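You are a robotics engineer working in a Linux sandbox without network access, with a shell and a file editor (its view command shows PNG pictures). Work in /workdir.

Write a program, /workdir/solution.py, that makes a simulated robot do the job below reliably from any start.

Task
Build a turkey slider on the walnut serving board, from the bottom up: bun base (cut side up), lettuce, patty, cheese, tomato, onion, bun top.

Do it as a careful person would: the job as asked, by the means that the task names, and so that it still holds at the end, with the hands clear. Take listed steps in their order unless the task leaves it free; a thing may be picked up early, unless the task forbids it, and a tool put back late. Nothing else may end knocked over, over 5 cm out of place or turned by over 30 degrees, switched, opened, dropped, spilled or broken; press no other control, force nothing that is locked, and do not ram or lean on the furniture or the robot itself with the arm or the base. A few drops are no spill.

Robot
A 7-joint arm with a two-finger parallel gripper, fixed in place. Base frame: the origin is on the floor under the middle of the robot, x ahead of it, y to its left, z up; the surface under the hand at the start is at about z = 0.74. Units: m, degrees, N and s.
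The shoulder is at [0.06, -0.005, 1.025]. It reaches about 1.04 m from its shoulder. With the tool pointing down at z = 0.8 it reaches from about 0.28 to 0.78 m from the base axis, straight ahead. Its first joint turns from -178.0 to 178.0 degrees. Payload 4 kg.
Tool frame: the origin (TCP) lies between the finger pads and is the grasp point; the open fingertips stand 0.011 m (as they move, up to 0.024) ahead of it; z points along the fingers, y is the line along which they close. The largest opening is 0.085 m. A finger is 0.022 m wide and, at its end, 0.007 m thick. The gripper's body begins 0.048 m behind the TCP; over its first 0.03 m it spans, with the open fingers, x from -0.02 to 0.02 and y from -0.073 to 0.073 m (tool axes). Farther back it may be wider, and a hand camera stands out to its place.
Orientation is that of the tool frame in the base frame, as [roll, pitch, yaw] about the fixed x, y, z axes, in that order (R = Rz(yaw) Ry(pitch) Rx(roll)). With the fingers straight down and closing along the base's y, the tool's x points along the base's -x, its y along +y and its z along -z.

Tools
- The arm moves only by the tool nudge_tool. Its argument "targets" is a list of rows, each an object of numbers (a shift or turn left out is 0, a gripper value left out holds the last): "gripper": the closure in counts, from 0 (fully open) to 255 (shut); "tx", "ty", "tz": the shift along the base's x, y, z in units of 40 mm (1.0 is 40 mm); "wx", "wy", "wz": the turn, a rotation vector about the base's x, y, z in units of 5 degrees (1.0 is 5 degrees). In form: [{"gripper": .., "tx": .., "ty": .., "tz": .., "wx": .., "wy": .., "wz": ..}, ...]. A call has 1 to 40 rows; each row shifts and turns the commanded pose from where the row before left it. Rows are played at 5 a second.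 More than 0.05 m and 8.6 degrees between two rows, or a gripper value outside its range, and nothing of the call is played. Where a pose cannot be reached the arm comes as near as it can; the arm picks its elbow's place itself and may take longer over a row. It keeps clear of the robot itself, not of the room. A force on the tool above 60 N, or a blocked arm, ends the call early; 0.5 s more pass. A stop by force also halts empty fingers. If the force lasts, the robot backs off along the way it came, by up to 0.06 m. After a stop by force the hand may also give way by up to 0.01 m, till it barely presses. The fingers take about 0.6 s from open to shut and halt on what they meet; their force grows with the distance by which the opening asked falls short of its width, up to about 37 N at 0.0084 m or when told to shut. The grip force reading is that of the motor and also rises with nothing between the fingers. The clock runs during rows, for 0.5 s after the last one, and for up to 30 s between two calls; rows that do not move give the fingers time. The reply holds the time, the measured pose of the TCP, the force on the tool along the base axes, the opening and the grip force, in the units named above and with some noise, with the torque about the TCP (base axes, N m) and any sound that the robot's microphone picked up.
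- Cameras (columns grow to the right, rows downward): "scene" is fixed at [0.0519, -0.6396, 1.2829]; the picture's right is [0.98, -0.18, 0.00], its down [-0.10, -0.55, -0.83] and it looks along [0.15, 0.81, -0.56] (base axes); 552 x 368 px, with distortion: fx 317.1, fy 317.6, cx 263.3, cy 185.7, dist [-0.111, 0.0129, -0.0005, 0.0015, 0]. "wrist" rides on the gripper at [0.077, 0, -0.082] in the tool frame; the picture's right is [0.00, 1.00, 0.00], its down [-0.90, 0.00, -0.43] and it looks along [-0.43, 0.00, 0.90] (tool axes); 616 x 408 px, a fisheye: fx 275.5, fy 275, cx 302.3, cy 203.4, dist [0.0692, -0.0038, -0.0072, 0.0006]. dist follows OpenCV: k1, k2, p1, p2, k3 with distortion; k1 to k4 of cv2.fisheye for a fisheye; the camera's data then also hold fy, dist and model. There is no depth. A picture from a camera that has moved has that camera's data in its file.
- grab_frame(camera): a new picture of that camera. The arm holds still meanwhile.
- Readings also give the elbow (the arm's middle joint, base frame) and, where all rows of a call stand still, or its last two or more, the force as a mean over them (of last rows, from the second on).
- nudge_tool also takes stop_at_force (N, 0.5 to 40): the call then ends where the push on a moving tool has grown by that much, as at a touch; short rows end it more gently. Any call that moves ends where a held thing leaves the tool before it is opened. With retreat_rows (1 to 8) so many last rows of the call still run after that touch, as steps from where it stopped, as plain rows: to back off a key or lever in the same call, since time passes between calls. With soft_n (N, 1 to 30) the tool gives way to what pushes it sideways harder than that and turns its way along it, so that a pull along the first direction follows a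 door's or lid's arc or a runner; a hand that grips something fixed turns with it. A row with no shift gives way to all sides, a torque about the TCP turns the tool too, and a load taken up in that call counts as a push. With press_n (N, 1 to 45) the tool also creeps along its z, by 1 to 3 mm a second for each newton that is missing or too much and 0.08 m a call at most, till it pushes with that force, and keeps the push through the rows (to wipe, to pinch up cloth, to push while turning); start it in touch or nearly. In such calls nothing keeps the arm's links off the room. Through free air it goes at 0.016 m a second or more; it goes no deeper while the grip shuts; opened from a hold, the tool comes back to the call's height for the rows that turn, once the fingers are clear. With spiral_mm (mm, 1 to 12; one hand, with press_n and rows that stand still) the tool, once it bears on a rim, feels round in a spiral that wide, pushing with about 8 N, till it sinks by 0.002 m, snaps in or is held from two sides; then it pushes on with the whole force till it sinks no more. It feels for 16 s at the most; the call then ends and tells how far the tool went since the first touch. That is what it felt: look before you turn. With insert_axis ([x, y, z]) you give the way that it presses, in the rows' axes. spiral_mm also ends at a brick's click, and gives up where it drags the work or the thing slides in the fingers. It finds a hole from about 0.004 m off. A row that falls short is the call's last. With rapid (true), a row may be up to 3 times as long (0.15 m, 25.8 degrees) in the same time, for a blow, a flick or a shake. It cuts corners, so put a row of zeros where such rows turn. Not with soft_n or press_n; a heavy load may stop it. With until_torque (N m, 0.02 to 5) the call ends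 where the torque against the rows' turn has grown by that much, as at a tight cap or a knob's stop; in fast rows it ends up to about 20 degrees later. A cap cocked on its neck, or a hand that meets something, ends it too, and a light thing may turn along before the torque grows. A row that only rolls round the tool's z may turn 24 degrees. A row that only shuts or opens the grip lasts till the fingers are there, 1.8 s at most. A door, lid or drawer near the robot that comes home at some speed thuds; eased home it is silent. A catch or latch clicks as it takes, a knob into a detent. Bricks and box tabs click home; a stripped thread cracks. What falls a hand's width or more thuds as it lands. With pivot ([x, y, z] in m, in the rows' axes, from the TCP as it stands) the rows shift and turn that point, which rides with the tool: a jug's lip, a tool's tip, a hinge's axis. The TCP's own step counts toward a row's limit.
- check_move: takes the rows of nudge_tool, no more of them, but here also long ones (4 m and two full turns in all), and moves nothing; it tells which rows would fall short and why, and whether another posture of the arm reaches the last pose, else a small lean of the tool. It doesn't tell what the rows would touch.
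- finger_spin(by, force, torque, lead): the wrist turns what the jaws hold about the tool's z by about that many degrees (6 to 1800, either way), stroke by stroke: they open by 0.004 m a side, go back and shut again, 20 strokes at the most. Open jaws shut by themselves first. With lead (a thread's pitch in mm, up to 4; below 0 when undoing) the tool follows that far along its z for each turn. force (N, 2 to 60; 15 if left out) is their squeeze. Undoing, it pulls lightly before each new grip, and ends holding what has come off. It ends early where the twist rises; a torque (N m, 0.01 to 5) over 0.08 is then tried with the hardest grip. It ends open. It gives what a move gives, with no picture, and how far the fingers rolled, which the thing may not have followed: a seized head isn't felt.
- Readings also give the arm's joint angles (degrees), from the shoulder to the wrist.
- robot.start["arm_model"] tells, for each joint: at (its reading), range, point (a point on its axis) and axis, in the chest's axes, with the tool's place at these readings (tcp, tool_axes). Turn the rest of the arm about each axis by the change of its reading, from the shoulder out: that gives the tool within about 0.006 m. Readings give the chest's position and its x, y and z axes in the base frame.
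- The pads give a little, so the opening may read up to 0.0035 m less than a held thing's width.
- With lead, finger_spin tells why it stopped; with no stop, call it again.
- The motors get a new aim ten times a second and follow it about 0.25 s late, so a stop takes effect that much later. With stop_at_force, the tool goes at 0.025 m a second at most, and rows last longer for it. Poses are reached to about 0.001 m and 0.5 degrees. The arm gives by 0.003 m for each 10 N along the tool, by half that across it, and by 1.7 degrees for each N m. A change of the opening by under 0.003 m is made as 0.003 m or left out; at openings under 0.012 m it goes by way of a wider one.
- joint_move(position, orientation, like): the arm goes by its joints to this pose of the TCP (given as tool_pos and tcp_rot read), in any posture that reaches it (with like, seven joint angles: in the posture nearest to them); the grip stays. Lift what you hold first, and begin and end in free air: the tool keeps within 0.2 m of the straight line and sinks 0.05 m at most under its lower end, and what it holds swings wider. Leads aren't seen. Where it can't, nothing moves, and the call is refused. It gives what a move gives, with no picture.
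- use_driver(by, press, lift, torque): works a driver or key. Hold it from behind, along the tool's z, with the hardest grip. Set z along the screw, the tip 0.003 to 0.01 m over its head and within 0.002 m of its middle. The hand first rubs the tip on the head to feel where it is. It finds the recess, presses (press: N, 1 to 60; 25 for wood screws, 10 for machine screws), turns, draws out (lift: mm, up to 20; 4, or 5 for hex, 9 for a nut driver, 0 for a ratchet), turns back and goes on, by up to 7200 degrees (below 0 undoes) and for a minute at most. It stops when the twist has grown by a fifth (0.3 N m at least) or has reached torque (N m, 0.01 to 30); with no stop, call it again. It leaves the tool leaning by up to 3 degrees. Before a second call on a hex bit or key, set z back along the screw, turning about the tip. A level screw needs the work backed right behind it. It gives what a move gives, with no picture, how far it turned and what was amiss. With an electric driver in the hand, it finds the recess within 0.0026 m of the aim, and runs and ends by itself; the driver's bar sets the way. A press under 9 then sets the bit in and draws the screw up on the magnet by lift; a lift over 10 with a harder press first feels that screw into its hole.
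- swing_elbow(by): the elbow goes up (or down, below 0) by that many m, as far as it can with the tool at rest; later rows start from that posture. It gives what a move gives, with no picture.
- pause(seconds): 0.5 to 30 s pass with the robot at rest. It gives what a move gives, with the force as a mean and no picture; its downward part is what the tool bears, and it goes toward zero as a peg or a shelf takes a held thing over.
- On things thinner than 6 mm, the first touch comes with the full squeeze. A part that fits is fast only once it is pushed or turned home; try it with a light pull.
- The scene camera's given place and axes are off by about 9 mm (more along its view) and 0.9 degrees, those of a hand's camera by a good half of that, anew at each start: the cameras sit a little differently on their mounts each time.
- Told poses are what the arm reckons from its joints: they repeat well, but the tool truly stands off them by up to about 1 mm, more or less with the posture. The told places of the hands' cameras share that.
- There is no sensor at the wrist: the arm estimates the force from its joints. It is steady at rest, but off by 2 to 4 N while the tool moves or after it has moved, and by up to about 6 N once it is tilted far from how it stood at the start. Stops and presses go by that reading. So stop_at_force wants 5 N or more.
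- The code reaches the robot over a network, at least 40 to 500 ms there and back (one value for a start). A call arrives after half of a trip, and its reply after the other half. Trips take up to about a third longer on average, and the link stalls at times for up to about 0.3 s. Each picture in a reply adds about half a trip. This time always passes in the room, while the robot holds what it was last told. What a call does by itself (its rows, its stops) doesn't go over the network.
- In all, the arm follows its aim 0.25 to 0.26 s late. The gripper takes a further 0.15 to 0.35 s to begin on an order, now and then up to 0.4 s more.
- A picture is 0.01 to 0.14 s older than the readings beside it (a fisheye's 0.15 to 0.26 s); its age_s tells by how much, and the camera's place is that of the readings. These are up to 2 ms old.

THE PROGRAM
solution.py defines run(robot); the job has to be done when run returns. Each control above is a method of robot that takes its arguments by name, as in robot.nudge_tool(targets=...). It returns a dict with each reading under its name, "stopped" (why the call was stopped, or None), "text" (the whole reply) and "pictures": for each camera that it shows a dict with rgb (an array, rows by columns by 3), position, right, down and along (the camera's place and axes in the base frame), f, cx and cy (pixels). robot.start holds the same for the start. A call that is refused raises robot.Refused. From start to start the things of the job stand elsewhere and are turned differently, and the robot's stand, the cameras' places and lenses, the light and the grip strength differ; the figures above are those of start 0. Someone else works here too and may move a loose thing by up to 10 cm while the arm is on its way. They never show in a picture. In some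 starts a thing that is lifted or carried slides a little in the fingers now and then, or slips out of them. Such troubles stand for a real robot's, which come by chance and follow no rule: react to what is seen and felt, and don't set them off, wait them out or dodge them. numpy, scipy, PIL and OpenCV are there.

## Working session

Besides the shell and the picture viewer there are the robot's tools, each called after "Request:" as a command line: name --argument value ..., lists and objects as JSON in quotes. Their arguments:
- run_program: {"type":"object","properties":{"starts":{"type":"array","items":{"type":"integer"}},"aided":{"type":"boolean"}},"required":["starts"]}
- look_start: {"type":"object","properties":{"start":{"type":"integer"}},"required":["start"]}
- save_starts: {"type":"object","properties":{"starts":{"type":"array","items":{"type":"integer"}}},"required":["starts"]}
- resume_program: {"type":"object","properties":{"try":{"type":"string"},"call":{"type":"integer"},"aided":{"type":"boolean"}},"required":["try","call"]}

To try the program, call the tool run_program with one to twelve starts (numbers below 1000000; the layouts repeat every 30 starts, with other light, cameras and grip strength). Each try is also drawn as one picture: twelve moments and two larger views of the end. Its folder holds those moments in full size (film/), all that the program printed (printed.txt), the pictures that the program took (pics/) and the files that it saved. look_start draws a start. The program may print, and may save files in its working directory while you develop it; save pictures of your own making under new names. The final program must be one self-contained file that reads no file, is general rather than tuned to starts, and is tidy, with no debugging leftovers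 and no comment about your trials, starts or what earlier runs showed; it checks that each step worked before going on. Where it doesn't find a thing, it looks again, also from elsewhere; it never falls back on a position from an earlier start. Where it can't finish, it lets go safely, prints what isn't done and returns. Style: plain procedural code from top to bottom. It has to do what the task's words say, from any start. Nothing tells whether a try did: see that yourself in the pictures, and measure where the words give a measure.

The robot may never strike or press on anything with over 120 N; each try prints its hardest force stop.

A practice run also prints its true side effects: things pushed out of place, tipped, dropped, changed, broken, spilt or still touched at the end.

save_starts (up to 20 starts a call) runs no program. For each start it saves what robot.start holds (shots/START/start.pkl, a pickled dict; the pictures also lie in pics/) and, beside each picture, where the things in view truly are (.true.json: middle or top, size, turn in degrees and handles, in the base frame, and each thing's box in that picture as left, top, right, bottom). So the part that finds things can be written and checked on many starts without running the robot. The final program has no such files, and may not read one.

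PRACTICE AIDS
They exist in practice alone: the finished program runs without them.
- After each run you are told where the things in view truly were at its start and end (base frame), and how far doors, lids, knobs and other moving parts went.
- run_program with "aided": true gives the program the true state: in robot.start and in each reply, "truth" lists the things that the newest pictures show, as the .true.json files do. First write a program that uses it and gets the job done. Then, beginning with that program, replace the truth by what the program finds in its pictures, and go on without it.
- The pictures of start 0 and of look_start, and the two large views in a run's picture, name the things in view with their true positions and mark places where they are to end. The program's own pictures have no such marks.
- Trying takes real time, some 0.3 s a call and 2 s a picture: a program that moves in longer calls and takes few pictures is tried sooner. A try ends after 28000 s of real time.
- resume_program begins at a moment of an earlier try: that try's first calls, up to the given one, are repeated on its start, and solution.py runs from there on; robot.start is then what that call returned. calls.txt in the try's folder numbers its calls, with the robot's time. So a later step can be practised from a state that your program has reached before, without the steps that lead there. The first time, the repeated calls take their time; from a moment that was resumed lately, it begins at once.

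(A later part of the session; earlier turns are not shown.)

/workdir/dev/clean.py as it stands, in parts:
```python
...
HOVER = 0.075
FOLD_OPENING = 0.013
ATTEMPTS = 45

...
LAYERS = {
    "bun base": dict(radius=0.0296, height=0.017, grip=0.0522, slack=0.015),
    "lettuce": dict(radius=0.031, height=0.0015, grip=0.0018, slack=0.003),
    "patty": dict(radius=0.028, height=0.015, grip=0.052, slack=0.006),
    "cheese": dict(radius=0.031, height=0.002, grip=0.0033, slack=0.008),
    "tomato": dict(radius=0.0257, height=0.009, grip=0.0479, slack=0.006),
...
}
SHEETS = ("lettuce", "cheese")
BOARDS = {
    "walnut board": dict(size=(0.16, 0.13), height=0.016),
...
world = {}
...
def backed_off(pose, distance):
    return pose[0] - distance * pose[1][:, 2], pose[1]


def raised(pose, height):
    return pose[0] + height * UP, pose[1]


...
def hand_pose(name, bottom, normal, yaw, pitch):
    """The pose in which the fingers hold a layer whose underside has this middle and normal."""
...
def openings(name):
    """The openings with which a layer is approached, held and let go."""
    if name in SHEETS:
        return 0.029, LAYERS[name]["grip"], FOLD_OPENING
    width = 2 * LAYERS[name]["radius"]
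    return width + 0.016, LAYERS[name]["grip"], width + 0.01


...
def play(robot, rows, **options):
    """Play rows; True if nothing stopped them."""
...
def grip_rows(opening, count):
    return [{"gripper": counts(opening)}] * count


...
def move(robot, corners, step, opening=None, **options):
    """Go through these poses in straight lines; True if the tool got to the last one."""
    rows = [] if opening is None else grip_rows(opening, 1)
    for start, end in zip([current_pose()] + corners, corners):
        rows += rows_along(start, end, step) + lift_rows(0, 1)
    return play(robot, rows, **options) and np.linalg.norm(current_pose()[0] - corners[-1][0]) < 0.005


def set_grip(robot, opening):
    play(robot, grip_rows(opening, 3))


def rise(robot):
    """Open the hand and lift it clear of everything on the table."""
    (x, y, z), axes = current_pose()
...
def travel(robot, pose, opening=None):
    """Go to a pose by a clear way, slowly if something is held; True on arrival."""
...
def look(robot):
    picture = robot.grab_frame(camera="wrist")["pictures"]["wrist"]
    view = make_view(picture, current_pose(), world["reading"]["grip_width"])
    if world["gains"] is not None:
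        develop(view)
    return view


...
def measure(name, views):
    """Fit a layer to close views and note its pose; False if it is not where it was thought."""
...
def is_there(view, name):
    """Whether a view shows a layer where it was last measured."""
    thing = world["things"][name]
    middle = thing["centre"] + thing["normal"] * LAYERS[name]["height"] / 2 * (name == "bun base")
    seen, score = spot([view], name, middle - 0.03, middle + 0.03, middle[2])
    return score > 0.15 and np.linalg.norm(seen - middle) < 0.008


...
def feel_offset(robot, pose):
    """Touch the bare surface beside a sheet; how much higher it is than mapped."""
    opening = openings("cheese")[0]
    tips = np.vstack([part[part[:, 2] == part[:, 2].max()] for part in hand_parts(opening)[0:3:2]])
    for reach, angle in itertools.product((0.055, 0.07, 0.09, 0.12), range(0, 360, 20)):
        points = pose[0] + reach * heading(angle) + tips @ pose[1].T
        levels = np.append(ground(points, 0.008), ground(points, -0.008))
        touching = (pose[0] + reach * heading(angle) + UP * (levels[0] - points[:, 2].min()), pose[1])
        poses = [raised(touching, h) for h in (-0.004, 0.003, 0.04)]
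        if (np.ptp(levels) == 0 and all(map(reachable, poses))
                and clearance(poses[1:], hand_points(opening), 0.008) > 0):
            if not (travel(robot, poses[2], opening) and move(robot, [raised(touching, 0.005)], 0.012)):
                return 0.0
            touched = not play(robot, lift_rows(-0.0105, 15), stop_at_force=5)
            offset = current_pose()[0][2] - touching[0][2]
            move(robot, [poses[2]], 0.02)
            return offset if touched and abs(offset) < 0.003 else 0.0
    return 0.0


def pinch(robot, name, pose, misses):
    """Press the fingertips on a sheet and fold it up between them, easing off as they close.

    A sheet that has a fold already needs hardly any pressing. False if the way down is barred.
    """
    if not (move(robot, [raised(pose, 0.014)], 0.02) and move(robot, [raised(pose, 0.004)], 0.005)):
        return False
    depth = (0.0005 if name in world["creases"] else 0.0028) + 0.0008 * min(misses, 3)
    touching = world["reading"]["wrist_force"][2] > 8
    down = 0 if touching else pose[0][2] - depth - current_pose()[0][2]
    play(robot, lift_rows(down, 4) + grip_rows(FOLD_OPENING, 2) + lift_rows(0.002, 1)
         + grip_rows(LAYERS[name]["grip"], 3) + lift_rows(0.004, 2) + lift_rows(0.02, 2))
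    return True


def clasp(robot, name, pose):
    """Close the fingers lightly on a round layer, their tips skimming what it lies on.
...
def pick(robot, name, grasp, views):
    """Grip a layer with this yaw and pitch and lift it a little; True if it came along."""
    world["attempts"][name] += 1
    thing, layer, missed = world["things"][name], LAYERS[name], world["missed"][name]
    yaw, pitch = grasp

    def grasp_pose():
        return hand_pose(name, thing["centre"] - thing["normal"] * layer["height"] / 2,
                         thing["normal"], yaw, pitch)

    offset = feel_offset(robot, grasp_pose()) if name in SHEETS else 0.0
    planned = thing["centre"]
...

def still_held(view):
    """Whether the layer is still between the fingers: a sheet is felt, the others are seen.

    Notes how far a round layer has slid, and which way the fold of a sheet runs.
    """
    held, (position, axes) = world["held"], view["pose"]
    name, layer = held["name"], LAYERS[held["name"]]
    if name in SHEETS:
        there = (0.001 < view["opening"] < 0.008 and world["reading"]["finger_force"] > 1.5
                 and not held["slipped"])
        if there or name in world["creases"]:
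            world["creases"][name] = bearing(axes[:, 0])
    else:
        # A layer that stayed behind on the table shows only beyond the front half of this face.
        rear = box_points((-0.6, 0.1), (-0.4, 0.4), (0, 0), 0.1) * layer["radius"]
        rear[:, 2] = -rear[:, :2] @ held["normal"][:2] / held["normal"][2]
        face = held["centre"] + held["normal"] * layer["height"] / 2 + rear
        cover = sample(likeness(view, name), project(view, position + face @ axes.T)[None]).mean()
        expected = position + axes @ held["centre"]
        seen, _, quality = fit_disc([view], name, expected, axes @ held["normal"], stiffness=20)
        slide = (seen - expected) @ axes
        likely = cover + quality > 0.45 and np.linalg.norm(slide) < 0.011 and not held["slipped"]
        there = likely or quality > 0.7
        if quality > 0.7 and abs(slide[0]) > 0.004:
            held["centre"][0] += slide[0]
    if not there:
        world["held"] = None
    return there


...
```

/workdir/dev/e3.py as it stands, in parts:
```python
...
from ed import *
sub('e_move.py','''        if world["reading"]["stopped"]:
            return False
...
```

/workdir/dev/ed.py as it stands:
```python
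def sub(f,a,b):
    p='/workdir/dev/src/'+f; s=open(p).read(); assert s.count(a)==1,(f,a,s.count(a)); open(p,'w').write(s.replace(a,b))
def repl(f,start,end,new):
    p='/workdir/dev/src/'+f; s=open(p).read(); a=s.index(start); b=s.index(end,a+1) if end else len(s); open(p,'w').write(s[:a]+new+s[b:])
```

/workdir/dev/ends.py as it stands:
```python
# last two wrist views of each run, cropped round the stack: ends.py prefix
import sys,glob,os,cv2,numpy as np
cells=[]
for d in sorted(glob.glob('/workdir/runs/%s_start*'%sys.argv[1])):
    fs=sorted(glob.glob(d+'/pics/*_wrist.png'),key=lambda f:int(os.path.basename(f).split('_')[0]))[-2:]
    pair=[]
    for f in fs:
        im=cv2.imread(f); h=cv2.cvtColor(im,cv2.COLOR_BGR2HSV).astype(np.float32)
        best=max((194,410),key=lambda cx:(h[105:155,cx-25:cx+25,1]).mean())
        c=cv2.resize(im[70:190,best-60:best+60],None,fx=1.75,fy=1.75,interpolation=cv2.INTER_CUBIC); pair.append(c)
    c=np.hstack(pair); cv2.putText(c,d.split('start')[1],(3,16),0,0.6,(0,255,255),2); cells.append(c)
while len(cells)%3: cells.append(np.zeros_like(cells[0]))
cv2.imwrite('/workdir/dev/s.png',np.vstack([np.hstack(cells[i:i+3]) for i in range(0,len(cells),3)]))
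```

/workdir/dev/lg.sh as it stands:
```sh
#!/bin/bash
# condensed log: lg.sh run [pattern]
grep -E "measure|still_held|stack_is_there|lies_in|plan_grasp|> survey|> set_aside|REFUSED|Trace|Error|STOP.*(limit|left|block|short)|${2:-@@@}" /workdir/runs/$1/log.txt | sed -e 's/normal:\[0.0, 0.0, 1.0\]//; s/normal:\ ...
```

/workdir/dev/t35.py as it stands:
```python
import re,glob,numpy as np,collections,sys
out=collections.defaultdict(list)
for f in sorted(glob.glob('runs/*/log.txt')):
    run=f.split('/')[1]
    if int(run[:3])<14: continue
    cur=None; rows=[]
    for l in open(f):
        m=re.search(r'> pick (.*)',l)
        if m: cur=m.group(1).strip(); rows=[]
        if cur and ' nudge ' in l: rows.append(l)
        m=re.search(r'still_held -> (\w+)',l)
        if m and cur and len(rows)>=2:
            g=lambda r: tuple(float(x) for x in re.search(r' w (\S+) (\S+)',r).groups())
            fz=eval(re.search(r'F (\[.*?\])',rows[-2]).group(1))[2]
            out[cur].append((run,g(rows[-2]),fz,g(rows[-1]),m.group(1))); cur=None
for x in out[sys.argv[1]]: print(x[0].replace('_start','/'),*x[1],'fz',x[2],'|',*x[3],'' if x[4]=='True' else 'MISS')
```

```bash
cd /workdir; python3 dev/t33.py 027 026 023 019 | cut -c1-260; grep -n -A10 "^def lies_in_place" dev/final_020.py
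```

```text
019/34 laid d340 ridge -22 open 1.0 | held p15 w0.0027 open 0.53 | laid d2 ridge 19 open 0.86 | patty d5 || end d10 open 1.0
019/35 laid d277 ridge -22 open 1.0 | held p0 w0.0028 open 0.47 | laid d1 ridge 15 open 0.84 | patty d5 || end d5 open 1.0
019/36 laid d346 ridge -22 open 1.0 | held p0 w0.0029 open 0.61 | laid d1 ridge 10 open 1.0 | patty d1 || end d2 open 1.0
019/37 laid d359 ridge -22 open 1.0 | held p3 w0.0028 open 0.5 | laid d1 ridge 17 open 0.79 | patty d7 || end d8 open 1.0
019/46 laid d324 ridge -22 open 1.0 | held p18 w0.0027 open 0.55 | laid d6 ridge 21 open 0.82 | patty d1 || end d16 open 1.0
019/53 laid d298 ridge -22 open 1.0 | held p0 w0.0029 open 0.69 | laid d1 ridge 12 open 0.96 | patty d1 || end d2 open 1.0
019/54 laid d304 ridge -22 open 1.0 | held p0 w0.0027 open 0.65 | laid d1 ridge 15 open 0.96 | patty d1 || end d1 open 1.0
019/55 laid d337 ridge -22 open 1.0 | held p0 w0.0024 open 0.63 | laid d1 ridge 10 open 1.0 | patty d0 || end d1 open 1.0
019/56 laid d297 ridge -22 open 1.0 | held p0 w0.0029 open 0.47 | laid d0 ridge 15 open 0.84 | patty d1 || end d4 open 1.0
019/57 laid d423 ridge -22 open 1.0 | held p0 w0.0028 open 0.69 | laid d1 ridge 14 open 0.94 | patty d0 || end d1 open 1.0
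019/58 laid d341 ridge -22 open 1.0 | held p0 w0.003 open 0.71 | laid d1 ridge 12 open 0.98 | patty d1 || end d0 open 1.0
019/59 laid d311 ridge -22 open 1.0 | held p0 w0.0032 open 0.47 | laid d1 ridge 14 open 0.88 | patty d3 || end d2 open 1.0
023/1001 laid d267 ridge -22 open 1.0 | held p0 w0.0023 open 0.63 | laid d1 ridge 10 open 0.96 | patty d1 || end d3 open 1.0
023/220 laid d315 ridge -22 open 1.0 | held p0 w0.0032 open 0.46 | laid d1 ridge 15 open 0.83 | patty d6 || end d6 open 1.0
023/225 laid d329 ridge -22 open 1.0 | held p6 w0.0029 open 0.62 | laid d1 ridge 14 open 0.98 | patty d0 || end d2 open 1.0
023/237 laid d354 ridge -22 open 1.0 | held p0 w0.0028 open 0.65 | laid d1 ridge 11 open 1.0 | patty d2 || end d1 open 1.0
026/212 laid d340 ridge -22 open 1.0 | held p0 w0.0033 open 0.55 | laid d1 ridge 16 open 0.85 | held p0 w0.0027 open 0.51 | laid d2 ridge 16 open 0.82 | patty d8 | patty d1 || end d3 open 0.82
026/220 laid d315 ridge -22 open 1.0 | held p0 w0.0029 open 0.45 | laid d1 ridge 15 open 0.85 | held p0 w0.0032 open 0.47 | laid d3 ridge 15 open 0.84 | patty d5 || end d5 open 1.0
026/225 laid d330 ridge -22 open 1.0 | held p6 w0.0032 open 0.44 | laid d0 ridge 15 open 0.86 | held p0 w0.0032 open 0.47 | laid d1 ridge 15 open 0.81 | patty d5 || end d6 open 1.0
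026/34 laid d340 ridge -22 open 1.0 | held p15 w0.0039 open 0.6 | laid d10 ridge 23 open 0.74 | held p0 w0.0031 open 0.44 | laid d6 ridge 24 open 0.79 | held p0 w0.0027 open 0.47 | laid d3 ridge 24 open 0.71 | patty d2 || end d9 open 0.91
026/35 laid d277 ridge -22 open 1.0 | held p0 w0.0024 open 0.63 | laid d1 ridge 10 open 1.0 | held p0 w0.0028 open 0.67 | laid d1 ridge 10 open 0.97 | patty d2 || end d1 open 1.0
026/37 laid d359 ridge -22 open 1.0 | held p3 w0.0028 open 0.47 | laid d1 ridge 15 open 0.83 | held p0 w0.0028 open 0.51 | laid d1 ridge 15 open 0.87 | patty d2 || end d2 open 1.0
026/46 laid d324 ridge -22 open 1.0 | held p15 w0.003 open 0.46 | laid d1 ridge 15 open 0.86 | held p0 w0.0027 open 0.49 | laid d1 ridge 16 open 0.81 | patty d6 | patty d4 || end d2 open 0.84
026/57 laid d354 ridge -22 open 1.0 | held p0 w0.0028 open 0.73 | laid d1 ridge 13 open 0.97 | held p0 w0.0028 open 0.7 | laid d1 ridge 12 open 0.95 | patty d3 || end d5 open 1.0
027/212 laid d339 ridge -22 open 1.0 | held p0 w0.0027 open 0.64 | laid d1 ridge 10 open 1.0 | patty d2 || end d1 open 1.0
027/220 laid d316 ridge -22 open 1.0 | held p0 w0.0029 open 0.63 | laid d0 ridge 10 open 0.99 | patty d1 || end d0 open 1.0
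027/225 laid d330 ridge -22 open 1.0 | held p6 w0.0029 open 0.65 | laid d1 ridge 11 open 1.0 | patty d55 | laid d10 ridge 14 open 1.0 | LOST p0 w0.002 open 1.0 | LOST p0 w0.002 open 1.0 | held p0 w0.0016 open 0.79 | laid d4 ridge 15 open 0.96 | patty d2 || end
027/34 laid d339 ridge -22 open 1.0 || end d339 open 1.0
027/46 laid d324 ridge -22 open 1.0 | held p15 w0.0019 open 0.63 | laid d1 ridge 11 open 0.96 | patty d1 || end d0 open 1.0
027/48 laid d307 ridge -22 open 1.0 | held p0 w0.0027 open 0.56 | laid d1 ridge 10 open 0.98 | patty d1 || end d1 open 1.0
027/53 laid d298 ridge -22 open 1.0 | held p0 w0.0029 open 0.56 | laid d2 ridge 10 open 0.96 | patty d0 || end d2 open 1.0
027/57 laid d354 ridge -22 open 1.0 | held p0 w0.0028 open 0.63 | laid d1 ridge 10 open 1.0 | patty d0 || end d1 open 1.0
924:def lies_in_place(name):
925-    """Whether a layer lies squarely on the stack; each further handling widens the limit a little."""
926-    thing = world["things"][name]
927-    offset = thing["centre"] - UP * LAYERS[name]["height"] / 2 - stack_top()
928-    allowed = 0.015 if name == "bun base" else 0.008 if name in SHEETS else 0.006
929-    allowed += 0.002 * min(world["attempts"][name], 4)
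930-    lowest = (world["boards"]["walnut board"]["centre"][2] + LAYERS[name]["height"] / 2
931-              + sum(LAYERS[layer]["height"] for layer in world["stack"]) - 0.006)
932-    return (np.hypot(*offset[:2]) < allowed and offset[2] < 0.012 and thing["centre"][2] > lowest
933-            and angle_between(thing["normal"], UP) < 22)
934-
```

```bash
cd /workdir; cmp solution.py dev/final_020.py && echo "solution = final_020"; cat dev/ed.py; grep -n "missed\|span\|0\.029" dev/src/*.py
```

```text
solution = final_020
def sub(f,a,b):
    p='/workdir/dev/src/'+f; s=open(p).read(); assert s.count(a)==1,(f,a,s.count(a)); open(p,'w').write(s.replace(a,b))
def repl(f,start,end,new):
    p='/workdir/dev/src/'+f; s=open(p).read(); a=s.index(start); b=s.index(end,a+1) if end else len(s); open(p,'w').write(s[:a]+new+s[b:])
dev/src/a_head.py:29:    "bun base": dict(radius=0.0296, height=0.017, grip=0.0522, slack=0.015),
dev/src/a_head.py:35:    "bun top": dict(radius=0.0298, height=0.028, grip=0.0526, slack=0.006),
dev/src/d_plan.py:123:        return 0.029, LAYERS[name]["grip"], FOLD_OPENING
dev/src/d_plan.py:154:            cost += sum(8 for other in world["missed"][name] if skew(yaw - other, 180) < 25)
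dev/src/f_task.py:177:    thing, layer, missed = world["things"][name], LAYERS[name], world["missed"][name]
dev/src/f_task.py:187:        missed.append(yaw)
dev/src/f_task.py:197:    if pinch(robot, name, pose, len(missed)) if name in SHEETS else clasp(robot, name, pose):
dev/src/f_task.py:206:    missed.append(yaw)
dev/src/f_task.py:289:    world["missed"][name] = []
dev/src/f_task.py:339:                 attempts=dict.fromkeys(LAYERS, 0), missed={name: [] for name in LAYERS})
```

```bash
cd /workdir; python3 - <<'E'
import sys; sys.path.insert(0,'dev')
from ed import *
sub('a_head.py','''SHEETS = ("lettuce", "cheese")
''','''# The sheets, each with the opening from which it is first pinched up into a low fold.
SHEETS = {"lettuce": 0.022, "cheese": 0.029}
''')
sub('a_head.py','FOLD_OPENING = 0.013\n','SHEET_OPENING, FOLD_OPENING = 0.029, 0.013\n')
sub('a_head.py','grip=0.0018, slack=0.003','grip=0.0018, slack=0.005')
sub('d_plan.py','return 0.029, LAYERS','return SHEET_OPENING, LAYERS')
sub('d_plan.py','world["missed"][name]','world["tried"][name]')
sub('e_move.py','''def set_grip(robot, opening):
    play(robot, grip_rows(opening, 3))
''','''def set_grip(robot, opening):
    """Open or close the fingers, giving them more time if they are late."""
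    play(robot, grip_rows(opening, 3))
    if abs(world["reading"]["grip_width"] - opening) > 0.0016:
        play(robot, grip_rows(opening, 3))
''')
sub('f_task.py','''    opening = openings("cheese")[0]
    tips''','''    opening = SHEET_OPENING
    tips''')
sub('f_task.py','''    if not (move(robot, [raised(pose, 0.014)], 0.02) and move(robot, [raised(pose, 0.004)], 0.005)):
        return False
    depth = (0.0005 if name in world["creases"] else 0.0028) + 0.0008 * min(misses, 3)
''','''    creased = name in world["creases"]
    opening = SHEET_OPENING if creased or misses > 1 else SHEETS[name]
    if not (move(robot, [raised(pose, 0.014)], 0.02, opening) and move(robot, [raised(pose, 0.004)], 0.005)):
        return False
    depth = (0.0005 if creased else 0.0028) + 0.0008 * min(misses, 3)
''')
repl('f_task.py','''    world["attempts"][name] += 1
''','''def still_held''','''    thing, layer, misses = world["things"][name], LAYERS[name], len(world["tried"][name])
    yaw, pitch = grasp
    world["attempts"][name] += 1
    world["tried"][name].append(yaw)

    def grasp_pose():
        return hand_pose(name, thing["centre"] - thing["normal"] * layer["height"] / 2,
                         thing["normal"], yaw, pitch)

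    offset = feel_offset(robot, grasp_pose()) if name in SHEETS else 0.0
    planned = thing["centre"]
    if not travel(robot, backed_off(grasp_pose(), HOVER), openings(name)[0]):
        return False
    view = look(robot)
    if not is_there(view, name):
        return False
    if name in SHEETS:
        measure(name, [view])
    elif not measure(name, views + [view]):
        return False
    if np.linalg.norm(thing["centre"] - planned) > 0.006:
        return False
    pose = grasp_pose()
    if name in SHEETS:
        pose = raised(pose, offset + layer["height"] - 0.002)
    if not (pinch(robot, name, pose, misses) if name in SHEETS else clasp(robot, name, pose)):
        move(robot, [backed_off(pose, HOVER)], 0.02)
        return False
    world["held"] = dict(name=name, pitch=pitch, normal=thing["normal"] @ pose[1],
                         centre=(thing["centre"] - pose[0]) @ pose[1], slipped=False)
    move(robot, [raised(pose, 0.04)], 0.01)
    if not still_held(look(robot)):
        return False
    del world["things"][name]
    return True


''')
sub('f_task.py','world["missed"][name] = []','world["tried"][name] = []')
sub('f_task.py','missed={name','tried={name')
E
cat > dev/x5.py <<'E'


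_lip = lies_in_place
def lies_in_place(name):
    ok = _lip(name)
    if ok and name == "patty":
        raise RuntimeError("experiment over")
    return ok
E
dev/mk.sh dev/x0.py; awk 'length>105{print FILENAME": "FNR": "length}' dev/clean.py
```

```text
1174 dev/clean.py
dev/clean.py: 551: 107
dev/clean.py: 975: 109
```

Request:
run_program --starts '[34,57,225,37,46,35,59,56,43,48,221,220]' --aided true

```text
start 34: the program ran to its end; ended at 375 s after 188 calls; force stops 0; side effects: none; picture: runs/028_start34/film.png
truly, at the start (base frame, m): bun base middle [0.374, 0.338, 0.749]; lettuce leaf middle [0.589, 0.563, 0.75], its own corners [[0.565, 0.593, 0.751], [0.562, 0.538, 0.751], [0.612, 0.534, 0.751], [0.617, 0.59, 0.751]], 100% lying open; fried turkey patty middle [0.725, 0.06, 0.747]; cheese slice middle [0.453, -0.04, 0.75], its own corners [[0.425, -0.013, 0.75], [0.427, -0.067, 0.75], [0.481, -0.066, 0.75], [0.48, -0.012, 0.75]], 100% lying open; tomato slice middle [0.604, 0.459, 0.753]; red onion slice middle [0.699, 0.178, 0.744]; bun top middle [0.585, -0.129, 0.759]; walnut serving board middle [0.515, 0.231, 0.748], turned 179.0 degrees
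truly, at the end (base frame, m): bun base middle [0.514, 0.231, 0.765]; lettuce leaf middle [0.512, 0.232, 0.774], its own corners [[0.527, 0.267, 0.774], [0.477, 0.243, 0.773], [0.497, 0.198, 0.776], [0.549, 0.22, 0.775]], 100% lying open; fried turkey patty middle [0.513, 0.231, 0.781]; cheese slice middle [0.513, 0.233, 0.792], its own corners [[0.477, 0.241, 0.794], [0.503, 0.198, 0.794], [0.55, 0.225, 0.793], [0.524, 0.269, 0.793]], 100% lying open; tomato slice middle [0.513, 0.232, 0.799]; bun top middle [0.514, 0.232, 0.823]; walnut serving board middle [0.515, 0.231, 0.748], turned 179.0 degrees; prep board middle [0.639, 0.519, 0.744], turned -84.0 degrees; prep board middle [0.508, 0.004, 0.744], turned -97.0 degrees
The slider is built.

start 57: the program ran to its end; ended at 400 s after 188 calls; force stops 0; side effects: none; picture: runs/028_start57/film.png
truly, at the start (base frame, m): bun base middle [0.59, 0.195, 0.758]; lettuce leaf middle [0.527, 0.321, 0.75], its own corners [[0.497, 0.345, 0.751], [0.506, 0.29, 0.751], [0.555, 0.297, 0.751], [0.549, 0.353, 0.751]], 100% lying open; fried turkey patty middle [0.705, 0.051, 0.747]; cheese slice middle [0.498, -0.36, 0.75], its own corners [[0.461, -0.354, 0.75], [0.493, -0.397, 0.75], [0.536, -0.365, 0.75], [0.504, -0.321, 0.75]], 100% lying open; tomato slice middle [0.667, 0.27, 0.753]; red onion slice middle [0.653, -0.059, 0.744]; bun top middle [0.655, -0.295, 0.757]; walnut serving board middle [0.466, -0.028, 0.748], turned -158.0 degrees; prep board middle [0.518, -0.292, 0.744], turned -61.0 degrees
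truly, at the end (base frame, m): bun base middle [0.466, -0.028, 0.765]; lettuce leaf middle [0.466, -0.028, 0.774], its own corners [[0.444, 0.003, 0.775], [0.438, -0.052, 0.773], [0.488, -0.059, 0.774], [0.496, -0.004, 0.777]], 100% lying open; fried turkey patty middle [0.466, -0.028, 0.781]; cheese slice middle [0.463, -0.027, 0.791], its own corners [[0.433, -0.048, 0.788], [0.485, -0.057, 0.789], [0.494, -0.004, 0.79], [0.439, 0.002, 0.79]], 100% lying open; tomato slice middle [0.466, -0.029, 0.798]; bun top middle [0.466, -0.031, 0.823]; walnut serving board middle [0.466, -0.028, 0.748], turned -158.0 degrees; prep board middle [0.518, -0.292, 0.744], turned -61.0 degrees
The slider is built.

start 225: the program ran to its end; ended at 373 s after 185 calls; force stops 0; side effects: none; picture: runs/028_start225/film.png
truly, at the start (base frame, m): bun base middle [0.729, 0.08, 0.749]; lettuce leaf middle [0.614, 0.485, 0.75], its own corners [[0.6, 0.521, 0.751], [0.581, 0.468, 0.751], [0.628, 0.45, 0.751], [0.649, 0.502, 0.751]], 100% lying open; fried turkey patty middle [0.507, -0.063, 0.756]; cheese slice middle [0.522, -0.184, 0.75], its own corners [[0.487, -0.17, 0.75], [0.508, -0.219, 0.75], [0.558, -0.198, 0.75], [0.536, -0.148, 0.75]], 100% lying open; tomato slice middle [0.723, 0.179, 0.745]; red onion slice middle [0.669, 0.31, 0.753]; bun top middle [0.766, -0.093, 0.752]; walnut serving board middle [0.531, 0.166, 0.748], turned -130.0 degrees; prep board middle [0.557, -0.122, 0.744], turned -74.0 degrees
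truly, at the end (base frame, m): bun base middle [0.53, 0.166, 0.765]; lettuce leaf middle [0.53, 0.166, 0.774], its own corners [[0.547, 0.2, 0.775], [0.496, 0.18, 0.776], [0.512, 0.134, 0.775], [0.565, 0.152, 0.775]], 100% lying open; fried turkey patty middle [0.529, 0.167, 0.781]; cheese slice middle [0.529, 0.166, 0.791], its own corners [[0.51, 0.134, 0.789], [0.561, 0.15, 0.791], [0.547, 0.199, 0.794], [0.495, 0.183, 0.789]], 100% lying open; tomato slice middle [0.531, 0.166, 0.799]; bun top middle [0.531, 0.166, 0.823]; walnut serving board middle [0.531, 0.166, 0.748], turned -130.0 degrees; prep board middle [0.557, -0.122, 0.744], turned -74.0 degrees; recipe card middle [0.89, 0.179, 0.873], turned -86.0 degrees; prep board middle [0.65, 0.425, 0.744], turned -101.0 degrees
The slider is built.

start 37: the program ran to its end; ended at 453 s after 186 calls; force stops 0; side effects: none; picture: runs/028_start37/film.png
truly, at the start (base frame, m): bun base middle [0.37, 0.325, 0.749]; lettuce leaf middle [0.591, 0.471, 0.75], its own corners [[0.575, 0.506, 0.751], [0.558, 0.453, 0.751], [0.606, 0.437, 0.751], [0.624, 0.49, 0.751]], 100% lying open; fried turkey patty middle [0.718, 0.167, 0.747]; cheese slice middle [0.535, -0.169, 0.75], its own corners [[0.507, -0.143, 0.75], [0.509, -0.196, 0.75], [0.563, -0.195, 0.75], [0.561, -0.14, 0.75]], 100% lying open; tomato slice middle [0.652, 0.298, 0.753]; red onion slice middle [0.655, -0.122, 0.753]; bun top middle [0.507, -0.023, 0.761]; walnut serving board middle [0.47, 0.132, 0.748], turned 56.0 degrees; prep board middle [0.589, -0.124, 0.744], turned -96.0 degrees
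truly, at the end (base frame, m): bun base middle [0.47, 0.133, 0.765]; lettuce leaf middle [0.47, 0.135, 0.774], its own corners [[0.489, 0.168, 0.775], [0.437, 0.15, 0.776], [0.451, 0.103, 0.776], [0.504, 0.118, 0.775]], 100% lying open; fried turkey patty middle [0.471, 0.134, 0.781]; cheese slice middle [0.469, 0.136, 0.792], its own corners [[0.436, 0.151, 0.794], [0.452, 0.103, 0.792], [0.503, 0.12, 0.794], [0.487, 0.168, 0.793]], 100% lying open; tomato slice middle [0.469, 0.133, 0.799]; bun top middle [0.47, 0.133, 0.823]; walnut serving board middle [0.47, 0.132, 0.748], turned 56.0 degrees; prep board middle [0.629, 0.413, 0.744], turned -99.0 degrees
The slider is built.

start 46: the program ran to its end; ended at 413 s after 186 calls; force stops 0; side effects: none; picture: runs/028_start46/film.png
truly, at the start (base frame, m): bun base middle [0.466, 0.428, 0.749]; lettuce leaf middle [0.615, 0.559, 0.75], its own corners [[0.599, 0.594, 0.751], [0.583, 0.54, 0.751], [0.63, 0.525, 0.751], [0.648, 0.577, 0.751]], 100% lying open; fried turkey patty middle [0.462, 0.303, 0.747]; cheese slice middle [0.521, -0.055, 0.75], its own corners [[0.493, -0.029, 0.75], [0.495, -0.083, 0.75], [0.549, -0.082, 0.75], [0.548, -0.027, 0.75]], 100% lying open; tomato slice middle [0.643, 0.411, 0.753]; red onion slice middle [0.488, 0.022, 0.753]; bun top middle [0.779, 0.029, 0.752]; walnut serving board middle [0.613, 0.236, 0.748], turned 101.0 degrees; prep board middle [0.576, -0.011, 0.744], turned -97.0 degrees
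truly, at the end (base frame, m): bun base middle [0.612, 0.235, 0.765]; lettuce leaf middle [0.611, 0.235, 0.774], its own corners [[0.626, 0.27, 0.774], [0.576, 0.246, 0.777], [0.597, 0.201, 0.775], [0.648, 0.223, 0.775]], 100% lying open; fried turkey patty middle [0.613, 0.235, 0.781]; cheese slice middle [0.611, 0.235, 0.791], its own corners [[0.577, 0.248, 0.794], [0.596, 0.202, 0.793], [0.646, 0.221, 0.793], [0.627, 0.269, 0.794]], 100% lying open; tomato slice middle [0.612, 0.235, 0.799]; bun top middle [0.613, 0.235, 0.823]; walnut serving board middle [0.613, 0.236, 0.748], turned 101.0 degrees; prep board middle [0.652, 0.503, 0.744], turned -98.0 degrees; recipe card middle [0.885, 0.302, 0.873], turned -89.0 degrees; prep board middle [0.577, -0.01, 0.744], turned -97.0 degrees
The slider is built.

start 35: the program ran to its end; ended at 387 s after 187 calls; force stops 0; side effects: none; picture: runs/028_start35/film.png
truly, at the start (base frame, m): bun base middle [0.44, 0.209, 0.757]; lettuce leaf middle [0.503, 0.284, 0.75], its own corners [[0.484, 0.317, 0.751], [0.473, 0.263, 0.751], [0.522, 0.251, 0.751], [0.535, 0.305, 0.751]], 100% lying open; fried turkey patty middle [0.517, -0.303, 0.756]; cheese slice middle [0.418, -0.301, 0.75], its own corners [[0.389, -0.277, 0.75], [0.394, -0.33, 0.75], [0.448, -0.326, 0.75], [0.443, -0.271, 0.75]], 100% lying open; tomato slice middle [0.7, 0.067, 0.745]; red onion slice middle [0.588, -0.139, 0.749]; bun top middle [0.689, -0.122, 0.752]; walnut serving board middle [0.52, 0.006, 0.748], turned 19.0 degrees; prep board middle [0.47, -0.254, 0.744], turned -93.0 degrees
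truly, at the end (base frame, m): bun base middle [0.52, 0.006, 0.765]; lettuce leaf middle [0.521, 0.007, 0.774], its own corners [[0.494, 0.034, 0.774], [0.497, -0.021, 0.776], [0.547, -0.02, 0.775], [0.546, 0.036, 0.777]], 100% lying open; fried turkey patty middle [0.52, 0.007, 0.781]; cheese slice middle [0.521, 0.004, 0.791], its own corners [[0.494, -0.021, 0.795], [0.548, -0.02, 0.792], [0.548, 0.03, 0.793], [0.494, 0.03, 0.792]], 96% lying open; tomato slice middle [0.52, 0.007, 0.799]; bun top middle [0.52, 0.005, 0.823]; walnut serving board middle [0.52, 0.006, 0.748], turned 19.0 degrees; prep board middle [0.47, -0.254, 0.744], turned -93.0 degrees; prep board middle [0.547, 0.23, 0.744], turned -92.0 degrees; recipe card middle [0.883, -0.085, 0.873], turned -86.0 degrees
The slider is built.

start 59: the program ran to its end; ended at 397 s after 185 calls; force stops 0; side effects: none; picture: runs/028_start59/film.png
truly, at the start (base frame, m): bun base middle [0.612, 0.303, 0.755]; lettuce leaf middle [0.538, 0.482, 0.75], its own corners [[0.518, 0.515, 0.751], [0.508, 0.46, 0.751], [0.557, 0.451, 0.751], [0.568, 0.505, 0.751]], 100% lying open; fried turkey patty middle [0.738, 0.09, 0.747]; cheese slice middle [0.484, -0.158, 0.75], its own corners [[0.448, -0.144, 0.75], [0.47, -0.193, 0.75], [0.52, -0.172, 0.75], [0.498, -0.122, 0.75]], 100% lying open; tomato slice middle [0.625, 0.127, 0.745]; red onion slice middle [0.423, 0.004, 0.751]; bun top middle [0.609, -0.068, 0.761]; walnut serving board middle [0.46, 0.181, 0.748], turned -91.0 degrees; prep board middle [0.519, -0.096, 0.744], turned -75.0 degrees
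truly, at the end (base frame, m): bun base middle [0.459, 0.181, 0.765]; lettuce leaf middle [0.458, 0.183, 0.774], its own corners [[0.471, 0.219, 0.773], [0.423, 0.192, 0.777], [0.445, 0.148, 0.774], [0.495, 0.173, 0.775]], 100% lying open; fried turkey patty middle [0.458, 0.182, 0.781]; cheese slice middle [0.458, 0.181, 0.791], its own corners [[0.423, 0.193, 0.793], [0.443, 0.148, 0.793], [0.493, 0.169, 0.794], [0.473, 0.216, 0.794]], 100% lying open; tomato slice middle [0.458, 0.181, 0.799]; bun top middle [0.459, 0.183, 0.823]; walnut serving board middle [0.46, 0.181, 0.748], turned -91.0 degrees; prep board middle [0.582, 0.432, 0.744], turned -91.0 degrees; prep board middle [0.519, -0.095, 0.744], turned -74.0 degrees
The slider is built.

start 56: the program ran to its end; ended at 380 s after 186 calls; force stops 0; side effects: none; picture: runs/028_start56/film.png
truly, at the start (base frame, m): bun base middle [0.681, -0.051, 0.749]; lettuce leaf middle [0.599, 0.318, 0.75], its own corners [[0.581, 0.352, 0.751], [0.567, 0.298, 0.751], [0.615, 0.285, 0.751], [0.631, 0.339, 0.751]], 100% lying open; fried turkey patty middle [0.501, -0.158, 0.756]; cheese slice middle [0.522, -0.296, 0.75], its own corners [[0.488, -0.28, 0.75], [0.506, -0.33, 0.75], [0.557, -0.312, 0.75], [0.538, -0.261, 0.75]], 100% lying open; tomato slice middle [0.726, 0.134, 0.752]; red onion slice middle [0.692, 0.029, 0.744]; bun top middle [0.615, -0.292, 0.761]; walnut serving board middle [0.545, 0.025, 0.748], turned 89.0 degrees; prep board middle [0.561, -0.236, 0.744], turned -78.0 degrees; recipe card middle [0.893, 0.031, 0.873], turned -85.0 degrees
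truly, at the end (base frame, m): bun base middle [0.544, 0.026, 0.765]; lettuce leaf middle [0.544, 0.026, 0.774], its own corners [[0.57, 0.054, 0.775], [0.514, 0.048, 0.775], [0.519, -0.001, 0.775], [0.574, 0.003, 0.776]], 100% lying open; fried turkey patty middle [0.544, 0.027, 0.781]; cheese slice middle [0.543, 0.025, 0.791], its own corners [[0.519, -0.002, 0.794], [0.572, 0.003, 0.794], [0.568, 0.053, 0.793], [0.514, 0.048, 0.79]], 100% lying open; tomato slice middle [0.544, 0.025, 0.799]; bun top middle [0.544, 0.028, 0.823]; walnut serving board middle [0.545, 0.025, 0.748], turned 89.0 degrees; prep board middle [0.561, -0.237, 0.744], turned -78.0 degrees; recipe card middle [0.893, 0.031, 0.873], turned -85.0 degrees; prep board middle [0.642, 0.265, 0.744], turned -94.0 degrees
The slider is built.

start 43: the program ran to its end; ended at 397 s after 200 calls; force stops 0; side effects: none; picture: runs/028_start43/film.png
truly, at the start (base frame, m): bun base middle [0.457, 0.308, 0.755]; lettuce leaf middle [0.531, 0.432, 0.75], its own corners [[0.512, 0.466, 0.751], [0.5, 0.411, 0.751], [0.549, 0.399, 0.751], [0.563, 0.453, 0.751]], 100% lying open; fried turkey patty middle [0.597, -0.095, 0.756]; cheese slice middle [0.619, -0.209, 0.75], its own corners [[0.587, -0.188, 0.75], [0.597, -0.24, 0.75], [0.65, -0.231, 0.75], [0.641, -0.177, 0.75]], 100% lying open; tomato slice middle [0.741, 0.032, 0.745]; red onion slice middle [0.727, -0.069, 0.753]; bun top middle [0.707, -0.245, 0.761]; walnut serving board middle [0.58, 0.137, 0.748], turned -81.0 degrees; prep board middle [0.667, -0.157, 0.744], turned -88.0 degrees
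truly, at the end (base frame, m): bun base middle [0.58, 0.138, 0.765]; lettuce leaf middle [0.58, 0.136, 0.774], its own corners [[0.6, 0.169, 0.775], [0.547, 0.153, 0.776], [0.561, 0.105, 0.775], [0.614, 0.119, 0.776]], 100% lying open; fried turkey patty middle [0.579, 0.136, 0.781]; cheese slice middle [0.58, 0.139, 0.791], its own corners [[0.561, 0.107, 0.795], [0.612, 0.122, 0.792], [0.599, 0.171, 0.792], [0.547, 0.157, 0.791]], 100% lying open; tomato slice middle [0.581, 0.138, 0.799]; bun top middle [0.58, 0.137, 0.823]; walnut serving board middle [0.58, 0.137, 0.748], turned -81.0 degrees; prep board middle [0.573, 0.378, 0.744], turned -94.0 degrees
The slider is built.

start 48: the program ran to its end; ended at 435 s after 191 calls; force stops 0; side effects: none; picture: runs/028_start48/film.png
truly, at the start (base frame, m): bun base middle [0.656, 0.37, 0.755]; lettuce leaf middle [0.485, 0.347, 0.75], its own corners [[0.451, 0.364, 0.751], [0.472, 0.313, 0.751], [0.518, 0.331, 0.751], [0.499, 0.383, 0.751]], 100% lying open; fried turkey patty middle [0.538, -0.12, 0.756]; cheese slice middle [0.495, -0.297, 0.75], its own corners [[0.457, -0.295, 0.75], [0.493, -0.335, 0.75], [0.533, -0.299, 0.75], [0.497, -0.258, 0.75]], 100% lying open; tomato slice middle [0.549, 0.174, 0.75]; red onion slice middle [0.74, -0.225, 0.744]; bun top middle [0.717, -0.063, 0.752]; walnut serving board middle [0.546, 0.045, 0.748], turned -168.0 degrees; prep board middle [0.508, -0.228, 0.744], turned -56.0 degrees
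truly, at the end (base frame, m): bun base middle [0.484, 0.051, 0.765]; lettuce leaf middle [0.485, 0.052, 0.774], its own corners [[0.456, 0.076, 0.775], [0.464, 0.022, 0.776], [0.514, 0.028, 0.775], [0.507, 0.083, 0.775]], 100% lying open; fried turkey patty middle [0.484, 0.052, 0.781]; cheese slice middle [0.485, 0.052, 0.791], its own corners [[0.459, 0.025, 0.791], [0.513, 0.028, 0.791], [0.511, 0.079, 0.792], [0.456, 0.077, 0.788]], 100% lying open; tomato slice middle [0.485, 0.05, 0.799]; bun top middle [0.484, 0.054, 0.823]; walnut serving board middle [0.486, 0.05, 0.748], turned -168.0 degrees; prep board middle [0.55, 0.326, 0.744], turned -60.0 degrees; prep board middle [0.508, -0.228, 0.744], turned -56.0 degrees
The slider is built.

start 221: the program ran to its end; ended at 373 s after 188 calls; force stops 0; side effects: none; picture: runs/028_start221/film.png
truly, at the start (base frame, m): bun base middle [0.665, -0.063, 0.749]; lettuce leaf middle [0.548, 0.254, 0.75], its own corners [[0.523, 0.283, 0.751], [0.523, 0.227, 0.751], [0.573, 0.226, 0.751], [0.575, 0.282, 0.751]], 100% lying open; fried turkey patty middle [0.424, -0.161, 0.747]; cheese slice middle [0.488, -0.358, 0.75], its own corners [[0.471, -0.324, 0.75], [0.454, -0.375, 0.75], [0.505, -0.393, 0.75], [0.523, -0.341, 0.75]], 100% lying open; tomato slice middle [0.721, 0.04, 0.745]; red onion slice middle [0.695, -0.271, 0.751]; bun top middle [0.588, -0.236, 0.761]; walnut serving board middle [0.514, -0.011, 0.748], turned -172.0 degrees; prep board middle [0.601, 0.212, 0.744], turned -81.0 degrees
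truly, at the end (base frame, m): bun base middle [0.515, -0.011, 0.765]; lettuce leaf middle [0.515, -0.012, 0.774], its own corners [[0.489, 0.016, 0.775], [0.491, -0.039, 0.776], [0.54, -0.039, 0.775], [0.541, 0.016, 0.776]], 100% lying open; fried turkey patty middle [0.516, -0.012, 0.781]; cheese slice middle [0.514, -0.012, 0.791], its own corners [[0.487, 0.012, 0.795], [0.489, -0.039, 0.788], [0.542, -0.036, 0.792], [0.541, 0.013, 0.795]], 99% lying open; tomato slice middle [0.514, -0.013, 0.799]; bun top middle [0.514, -0.016, 0.823]; walnut serving board middle [0.514, -0.011, 0.748], turned -172.0 degrees; prep board middle [0.601, 0.212, 0.744], turned -81.0 degrees
The slider is built.

start 220: the program ran to its end; ended at 360 s after 186 calls; force stops 0; side effects: none; picture: runs/028_start220/film.png
truly, at the start (base frame, m): bun base middle [0.387, 0.222, 0.749]; lettuce leaf middle [0.547, 0.376, 0.75], its own corners [[0.532, 0.411, 0.751], [0.514, 0.358, 0.751], [0.562, 0.342, 0.751], [0.581, 0.394, 0.751]], 100% lying open; fried turkey patty middle [0.363, -0.174, 0.747]; cheese slice middle [0.501, -0.248, 0.75], its own corners [[0.472, -0.223, 0.75], [0.476, -0.277, 0.75], [0.53, -0.273, 0.75], [0.526, -0.218, 0.75]], 100% lying open; tomato slice middle [0.658, 0.216, 0.753]; red onion slice middle [0.741, -0.31, 0.744]; bun top middle [0.689, 0.071, 0.752]; walnut serving board middle [0.505, 0.063, 0.748], turned -39.0 degrees; prep board middle [0.553, -0.201, 0.744], turned -93.0 degrees; prep board middle [0.584, 0.319, 0.744], turned -99.0 degrees
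truly, at the end (base frame, m): bun base middle [0.504, 0.063, 0.765]; lettuce leaf middle [0.502, 0.065, 0.774], its own corners [[0.525, 0.095, 0.776], [0.471, 0.085, 0.775], [0.478, 0.036, 0.775], [0.534, 0.044, 0.774]], 100% lying open; fried turkey patty middle [0.503, 0.064, 0.781]; cheese slice middle [0.502, 0.062, 0.791], its own corners [[0.47, 0.081, 0.791], [0.481, 0.032, 0.792], [0.534, 0.044, 0.796], [0.522, 0.094, 0.788]], 100% lying open; tomato slice middle [0.503, 0.062, 0.799]; bun top middle [0.504, 0.064, 0.823]; walnut serving board middle [0.505, 0.063, 0.748], turned -39.0 degrees; prep board middle [0.553, -0.201, 0.744], turned -93.0 degrees; prep board middle [0.584, 0.319, 0.744], turned -99.0 degrees
The slider is built.
```

```bash
cd /workdir; python3 dev/t33.py 028 | cut -c1-200; for s in 43 48; do echo == $s; dev/lg.sh 028_start$s note_board | grep -v "still_held True\|lies_in_place\|plan_grasp" | cut -c1-170 | head -40; done; python3 dev/t35.py patty | grep ^028 | paste - - - | expand -t 50
```

```text
028/220 laid d316 ridge -22 open 1.0 | held p0 w0.0029 open 0.62 | laid d2 ridge 10 open 1.0 | patty d1 || end d3 open 1.0
028/221 laid d267 ridge -22 open 1.0 | held p0 w0.0029 open 0.56 | laid d1 ridge 11 open 0.97 | patty d1 || end d1 open 1.0
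028/225 laid d330 ridge -22 open 1.0 | held p6 w0.0029 open 0.65 | laid d0 ridge 11 open 1.0 | patty d1 || end d0 open 1.0
028/34 laid d340 ridge -22 open 1.0 | held p15 w0.0027 open 0.62 | laid d1 ridge 10 open 1.0 | patty d1 || end d2 open 1.0
028/35 laid d276 ridge -22 open 1.0 | held p0 w0.0028 open 0.54 | laid d1 ridge 11 open 1.0 | patty d1 || end d1 open 1.0
028/37 laid d359 ridge -22 open 1.0 | held p3 w0.002 open 0.66 | laid d1 ridge 11 open 0.96 | patty d1 || end d2 open 1.0
028/43 laid d297 ridge -22 open 1.0 | held p0 w0.0029 open 0.65 | laid d1 ridge 10 open 1.0 | patty d2 || end d2 open 1.0
028/46 laid d324 ridge -22 open 1.0 | held p18 w0.0019 open 0.69 | laid d1 ridge 11 open 0.96 | patty d1 || end d1 open 1.0
028/48 laid d296 ridge -22 open 1.0 | held p0 w0.0027 open 0.59 | laid d1 ridge 10 open 1.0 | patty d1 || end d1 open 1.0
028/56 laid d297 ridge -22 open 1.0 | held p0 w0.0029 open 0.67 | laid d0 ridge 11 open 0.96 | patty d1 || end d0 open 1.0
028/57 laid d354 ridge -22 open 1.0 | held p0 w0.0028 open 0.63 | laid d1 ridge 10 open 0.99 | patty d0 || end d0 open 1.0
028/59 laid d311 ridge -22 open 1.0 | held p0 w0.0027 open 0.65 | laid d2 ridge 16 open 0.93 | patty d1 || end d2 open 1.0
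== 43
> survey
note_board walnut board False 
note_board white board False 
note_board blue board False 
note_board walnut board False 
note_board white board False 
note_board blue board False 
measure bun base True {[0.4565,0.3083,0.7541] normal:[-0.292,0.024,0.9561]} TRUE [0.457,0.308,0.755] top 0.771 
measure bun base True {[0.4571,0.3081,0.7541] normal:[-0.3019,0.03,0.9529]} TRUE [0.457,0.308,0.755] top 0.771 
stack_is_there True 
note_board walnut board False 
measure bun base True {[0.5798,0.1377,0.7645] } TRUE [0.58,0.138,0.765] top 0.773 
measure lettuce True {[0.5304,0.4304,0.7498]  yaw:78.69} TRUE [0.531,0.431,0.75] top 0.751 1.0
measure lettuce True {[0.5308,0.4302,0.7498]  yaw:79.38} TRUE [0.531,0.431,0.75] top 0.751 1.0
stack_is_there True 
measure lettuce True {[0.5798,0.1377,0.7737]  yaw:90} TRUE [0.58,0.137,0.776] top 0.783 1.0
measure patty True {[0.5964,-0.0954,0.7565] } TRUE [0.597,-0.095,0.756] top 0.764 
measure patty True {[0.597,-0.0949,0.7565] } TRUE [0.597,-0.095,0.756] top 0.764 
stack_is_there True 
measure patty True {[0.5786,0.1358,0.782] } TRUE [0.579,0.136,0.782] top 0.789 
measure cheese True {[0.6188,-0.2093,0.75]  yaw:11.31} TRUE [0.619,-0.209,0.75] top 0.75 1.0
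measure cheese True {[0.619,-0.2088,0.75]  yaw:11.31} TRUE [0.619,-0.209,0.75] top 0.75 1.0
still_held False {name:cheese pitch:0  [0.0,0.0,0.0247] slipped:False} TRUE [0.617,-0.21,0.783] top 0.796 0.6 TRUEOFF [-0.0017,0.0006,0.007]
measure cheese True {[0.6148,-0.2091,0.75]  yaw:10.3} TRUE [0.615,-0.209,0.751] top 0.758 1.0
measure cheese True {[0.6153,-0.2093,0.75]  yaw:11.11} TRUE [0.615,-0.209,0.751] top 0.758 1.0
stack_is_there True 
measure cheese True {[0.579,0.1373,0.7905]  yaw:16.61} TRUE [0.58,0.137,0.792] top 0.801 0.9
measure tomato True {[0.7409,0.0322,0.7445] } TRUE [0.741,0.032,0.745] top 0.749 
measure tomato True {[0.741,0.0321,0.7445] } TRUE [0.741,0.032,0.745] top 0.749 
stack_is_there True 
measure tomato True {[0.5813,0.1361,0.8023] normal:[0.1416,-0.2355,0.9615]} TRUE [0.581,0.136,0.803] top 0.813 
measure onion True {[0.7271,-0.069,0.753] } TRUE [0.727,-0.069,0.753] top 0.757 
measure onion True {[0.7271,-0.0691,0.753] } TRUE [0.727,-0.069,0.753] top 0.757 
stack_is_there True 
measure onion True {[0.579,0.1386,0.807] normal:[0.0663,0.0085,0.9978]} TRUE [0.579,0.139,0.809] top 0.813 
measure bun top True {[0.7068,-0.2455,0.763] } TRUE [0.707,-0.244,0.761] top 0.777 
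measure bun top True {[0.7068,-0.2456,0.763] } TRUE [0.707,-0.244,0.761] top 0.777 
stack_is_there True 
measure bun top True {[0.58,0.1375,0.8239] normal:[0.1048,0.0066,0.9945]} TRUE [0.58,0.137,0.823] top 0.839 
== 48
> survey
note_board walnut board False 
note_board white board False 
note_board blue board False 
note_board walnut board False 
note_board white board False 
note_board blue board False 
measure bun base True {[0.6553,0.3711,0.7532] normal:[0.2253,0.1271,0.966]} TRUE [0.656,0.37,0.755] top 0.769 
measure bun base True {[0.6555,0.3708,0.7532] normal:[0.2221,0.1308,0.9662]} TRUE [0.656,0.37,0.755] top 0.769 
note_board walnut board True 
note_board walnut board False 
stack_is_there True 
note_board walnut board False 
measure bun base True {[0.484,0.0527,0.7645] } TRUE [0.484,0.051,0.765] top 0.773 
measure lettuce True {[0.4852,0.3479,0.7498]  yaw:22.83} TRUE [0.486,0.347,0.75] top 0.751 1.0
measure lettuce True {[0.4853,0.348,0.7498]  yaw:19.98} TRUE [0.486,0.347,0.75] top 0.751 1.0
stack_is_there True 
measure lettuce True {[0.4839,0.0534,0.7737]  yaw:90} TRUE [0.485,0.052,0.776] top 0.783 1.0
measure patty True {[0.5383,-0.1187,0.7565] } TRUE [0.538,-0.12,0.756] top 0.764 
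measure patty True {[0.5384,-0.1188,0.7565] } TRUE [0.538,-0.12,0.756] top 0.764 
stack_is_there True 
measure patty True {[0.4835,0.0514,0.782] } TRUE [0.484,0.052,0.782] top 0.789 
measure cheese True {[0.4948,-0.2957,0.75]  yaw:42.95} TRUE [0.495,-0.297,0.75] top 0.75 1.0
measure cheese True {[0.4947,-0.2954,0.75]  yaw:43.15} TRUE [0.495,-0.297,0.75] top 0.75 1.0
stack_is_there True 
measure cheese True {[0.4832,0.0544,0.7905]  yaw:1.71} TRUE [0.485,0.054,0.792] top 0.801 0.93
measure tomato True {[0.5487,0.1746,0.7493] normal:[0.1093,-0.1979,0.9741]} TRUE [0.549,0.174,0.75] top 0.759 
measure tomato True {[0.5488,0.1745,0.7492] normal:[0.1066,-0.1973,0.9745]} TRUE [0.549,0.174,0.75] top 0.759 
stack_is_there True 
measure tomato True {[0.4846,0.0511,0.8013] normal:[0.0493,-0.2002,0.9785]} TRUE [0.485,0.05,0.802] top 0.811 
measure onion True {[0.7399,-0.2237,0.744] } TRUE [0.74,-0.225,0.744] top 0.748 
measure onion True {[0.7399,-0.2238,0.744] } TRUE [0.74,-0.225,0.744] top 0.748 
stack_is_there True 
measure onion True {[0.4844,0.0524,0.807] normal:[0.0362,-0.1302,0.9908]} TRUE [0.485,0.052,0.809] top 0.814 
measure bun top True {[0.7159,-0.0634,0.754] } TRUE [0.717,-0.063,0.752] top 0.768 
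measure bun top True {[0.716,-0.0632,0.754] } TRUE [0.717,-0.063,0.752] top 0.768 
stack_is_there True 
measure bun top True {[0.4844,0.0549,0.8242] normal:[0.0809,0.0698,0.9943]} TRUE [0.484,0.054,0.823] top 0.839 
028/220 0.0528 1.9 fz 2.0 | 0.0528 1.9            028/221 0.0528 2.0 fz 2.5 | 0.0528 2.1            028/225 0.0527 2.3 fz 2.2 | 0.0527 1.2 
028/34 0.053 1.9 fz 2.0 | 0.0526 1.3              028/35 0.0528 1.8 fz 2.7 | 0.0524 1.9             028/37 0.0529 2.5 fz 1.4 | 0.0524 2.1 
028/43 0.0533 2.1 fz 0.7 | 0.0533 1.4             028/46 0.0524 2.4 fz 2.7 | 0.0524 1.5             028/48 0.0525 1.0 fz 1.9 | 0.052 0.2 
028/56 0.0512 4.9 fz 3.2 | 0.0507 3.6             028/57 0.0532 2.4 fz 2.0 | 0.0528 2.6             028/59 0.0524 0.8 fz 2.6 | 0.0524 0.8 
```

```bash
cd /workdir; python3 dev/ends.py 028; sed -n '551p;975p' dev/clean.py
```

```text
            top = thing["centre"][2] + LAYERS[name]["height"] / 2 + radius * np.hypot(*thing["normal"][:2])
    if not (move(robot, [raised(pose, 0.014)], 0.02, opening) and move(robot, [raised(pose, 0.004)], 0.005)):
```

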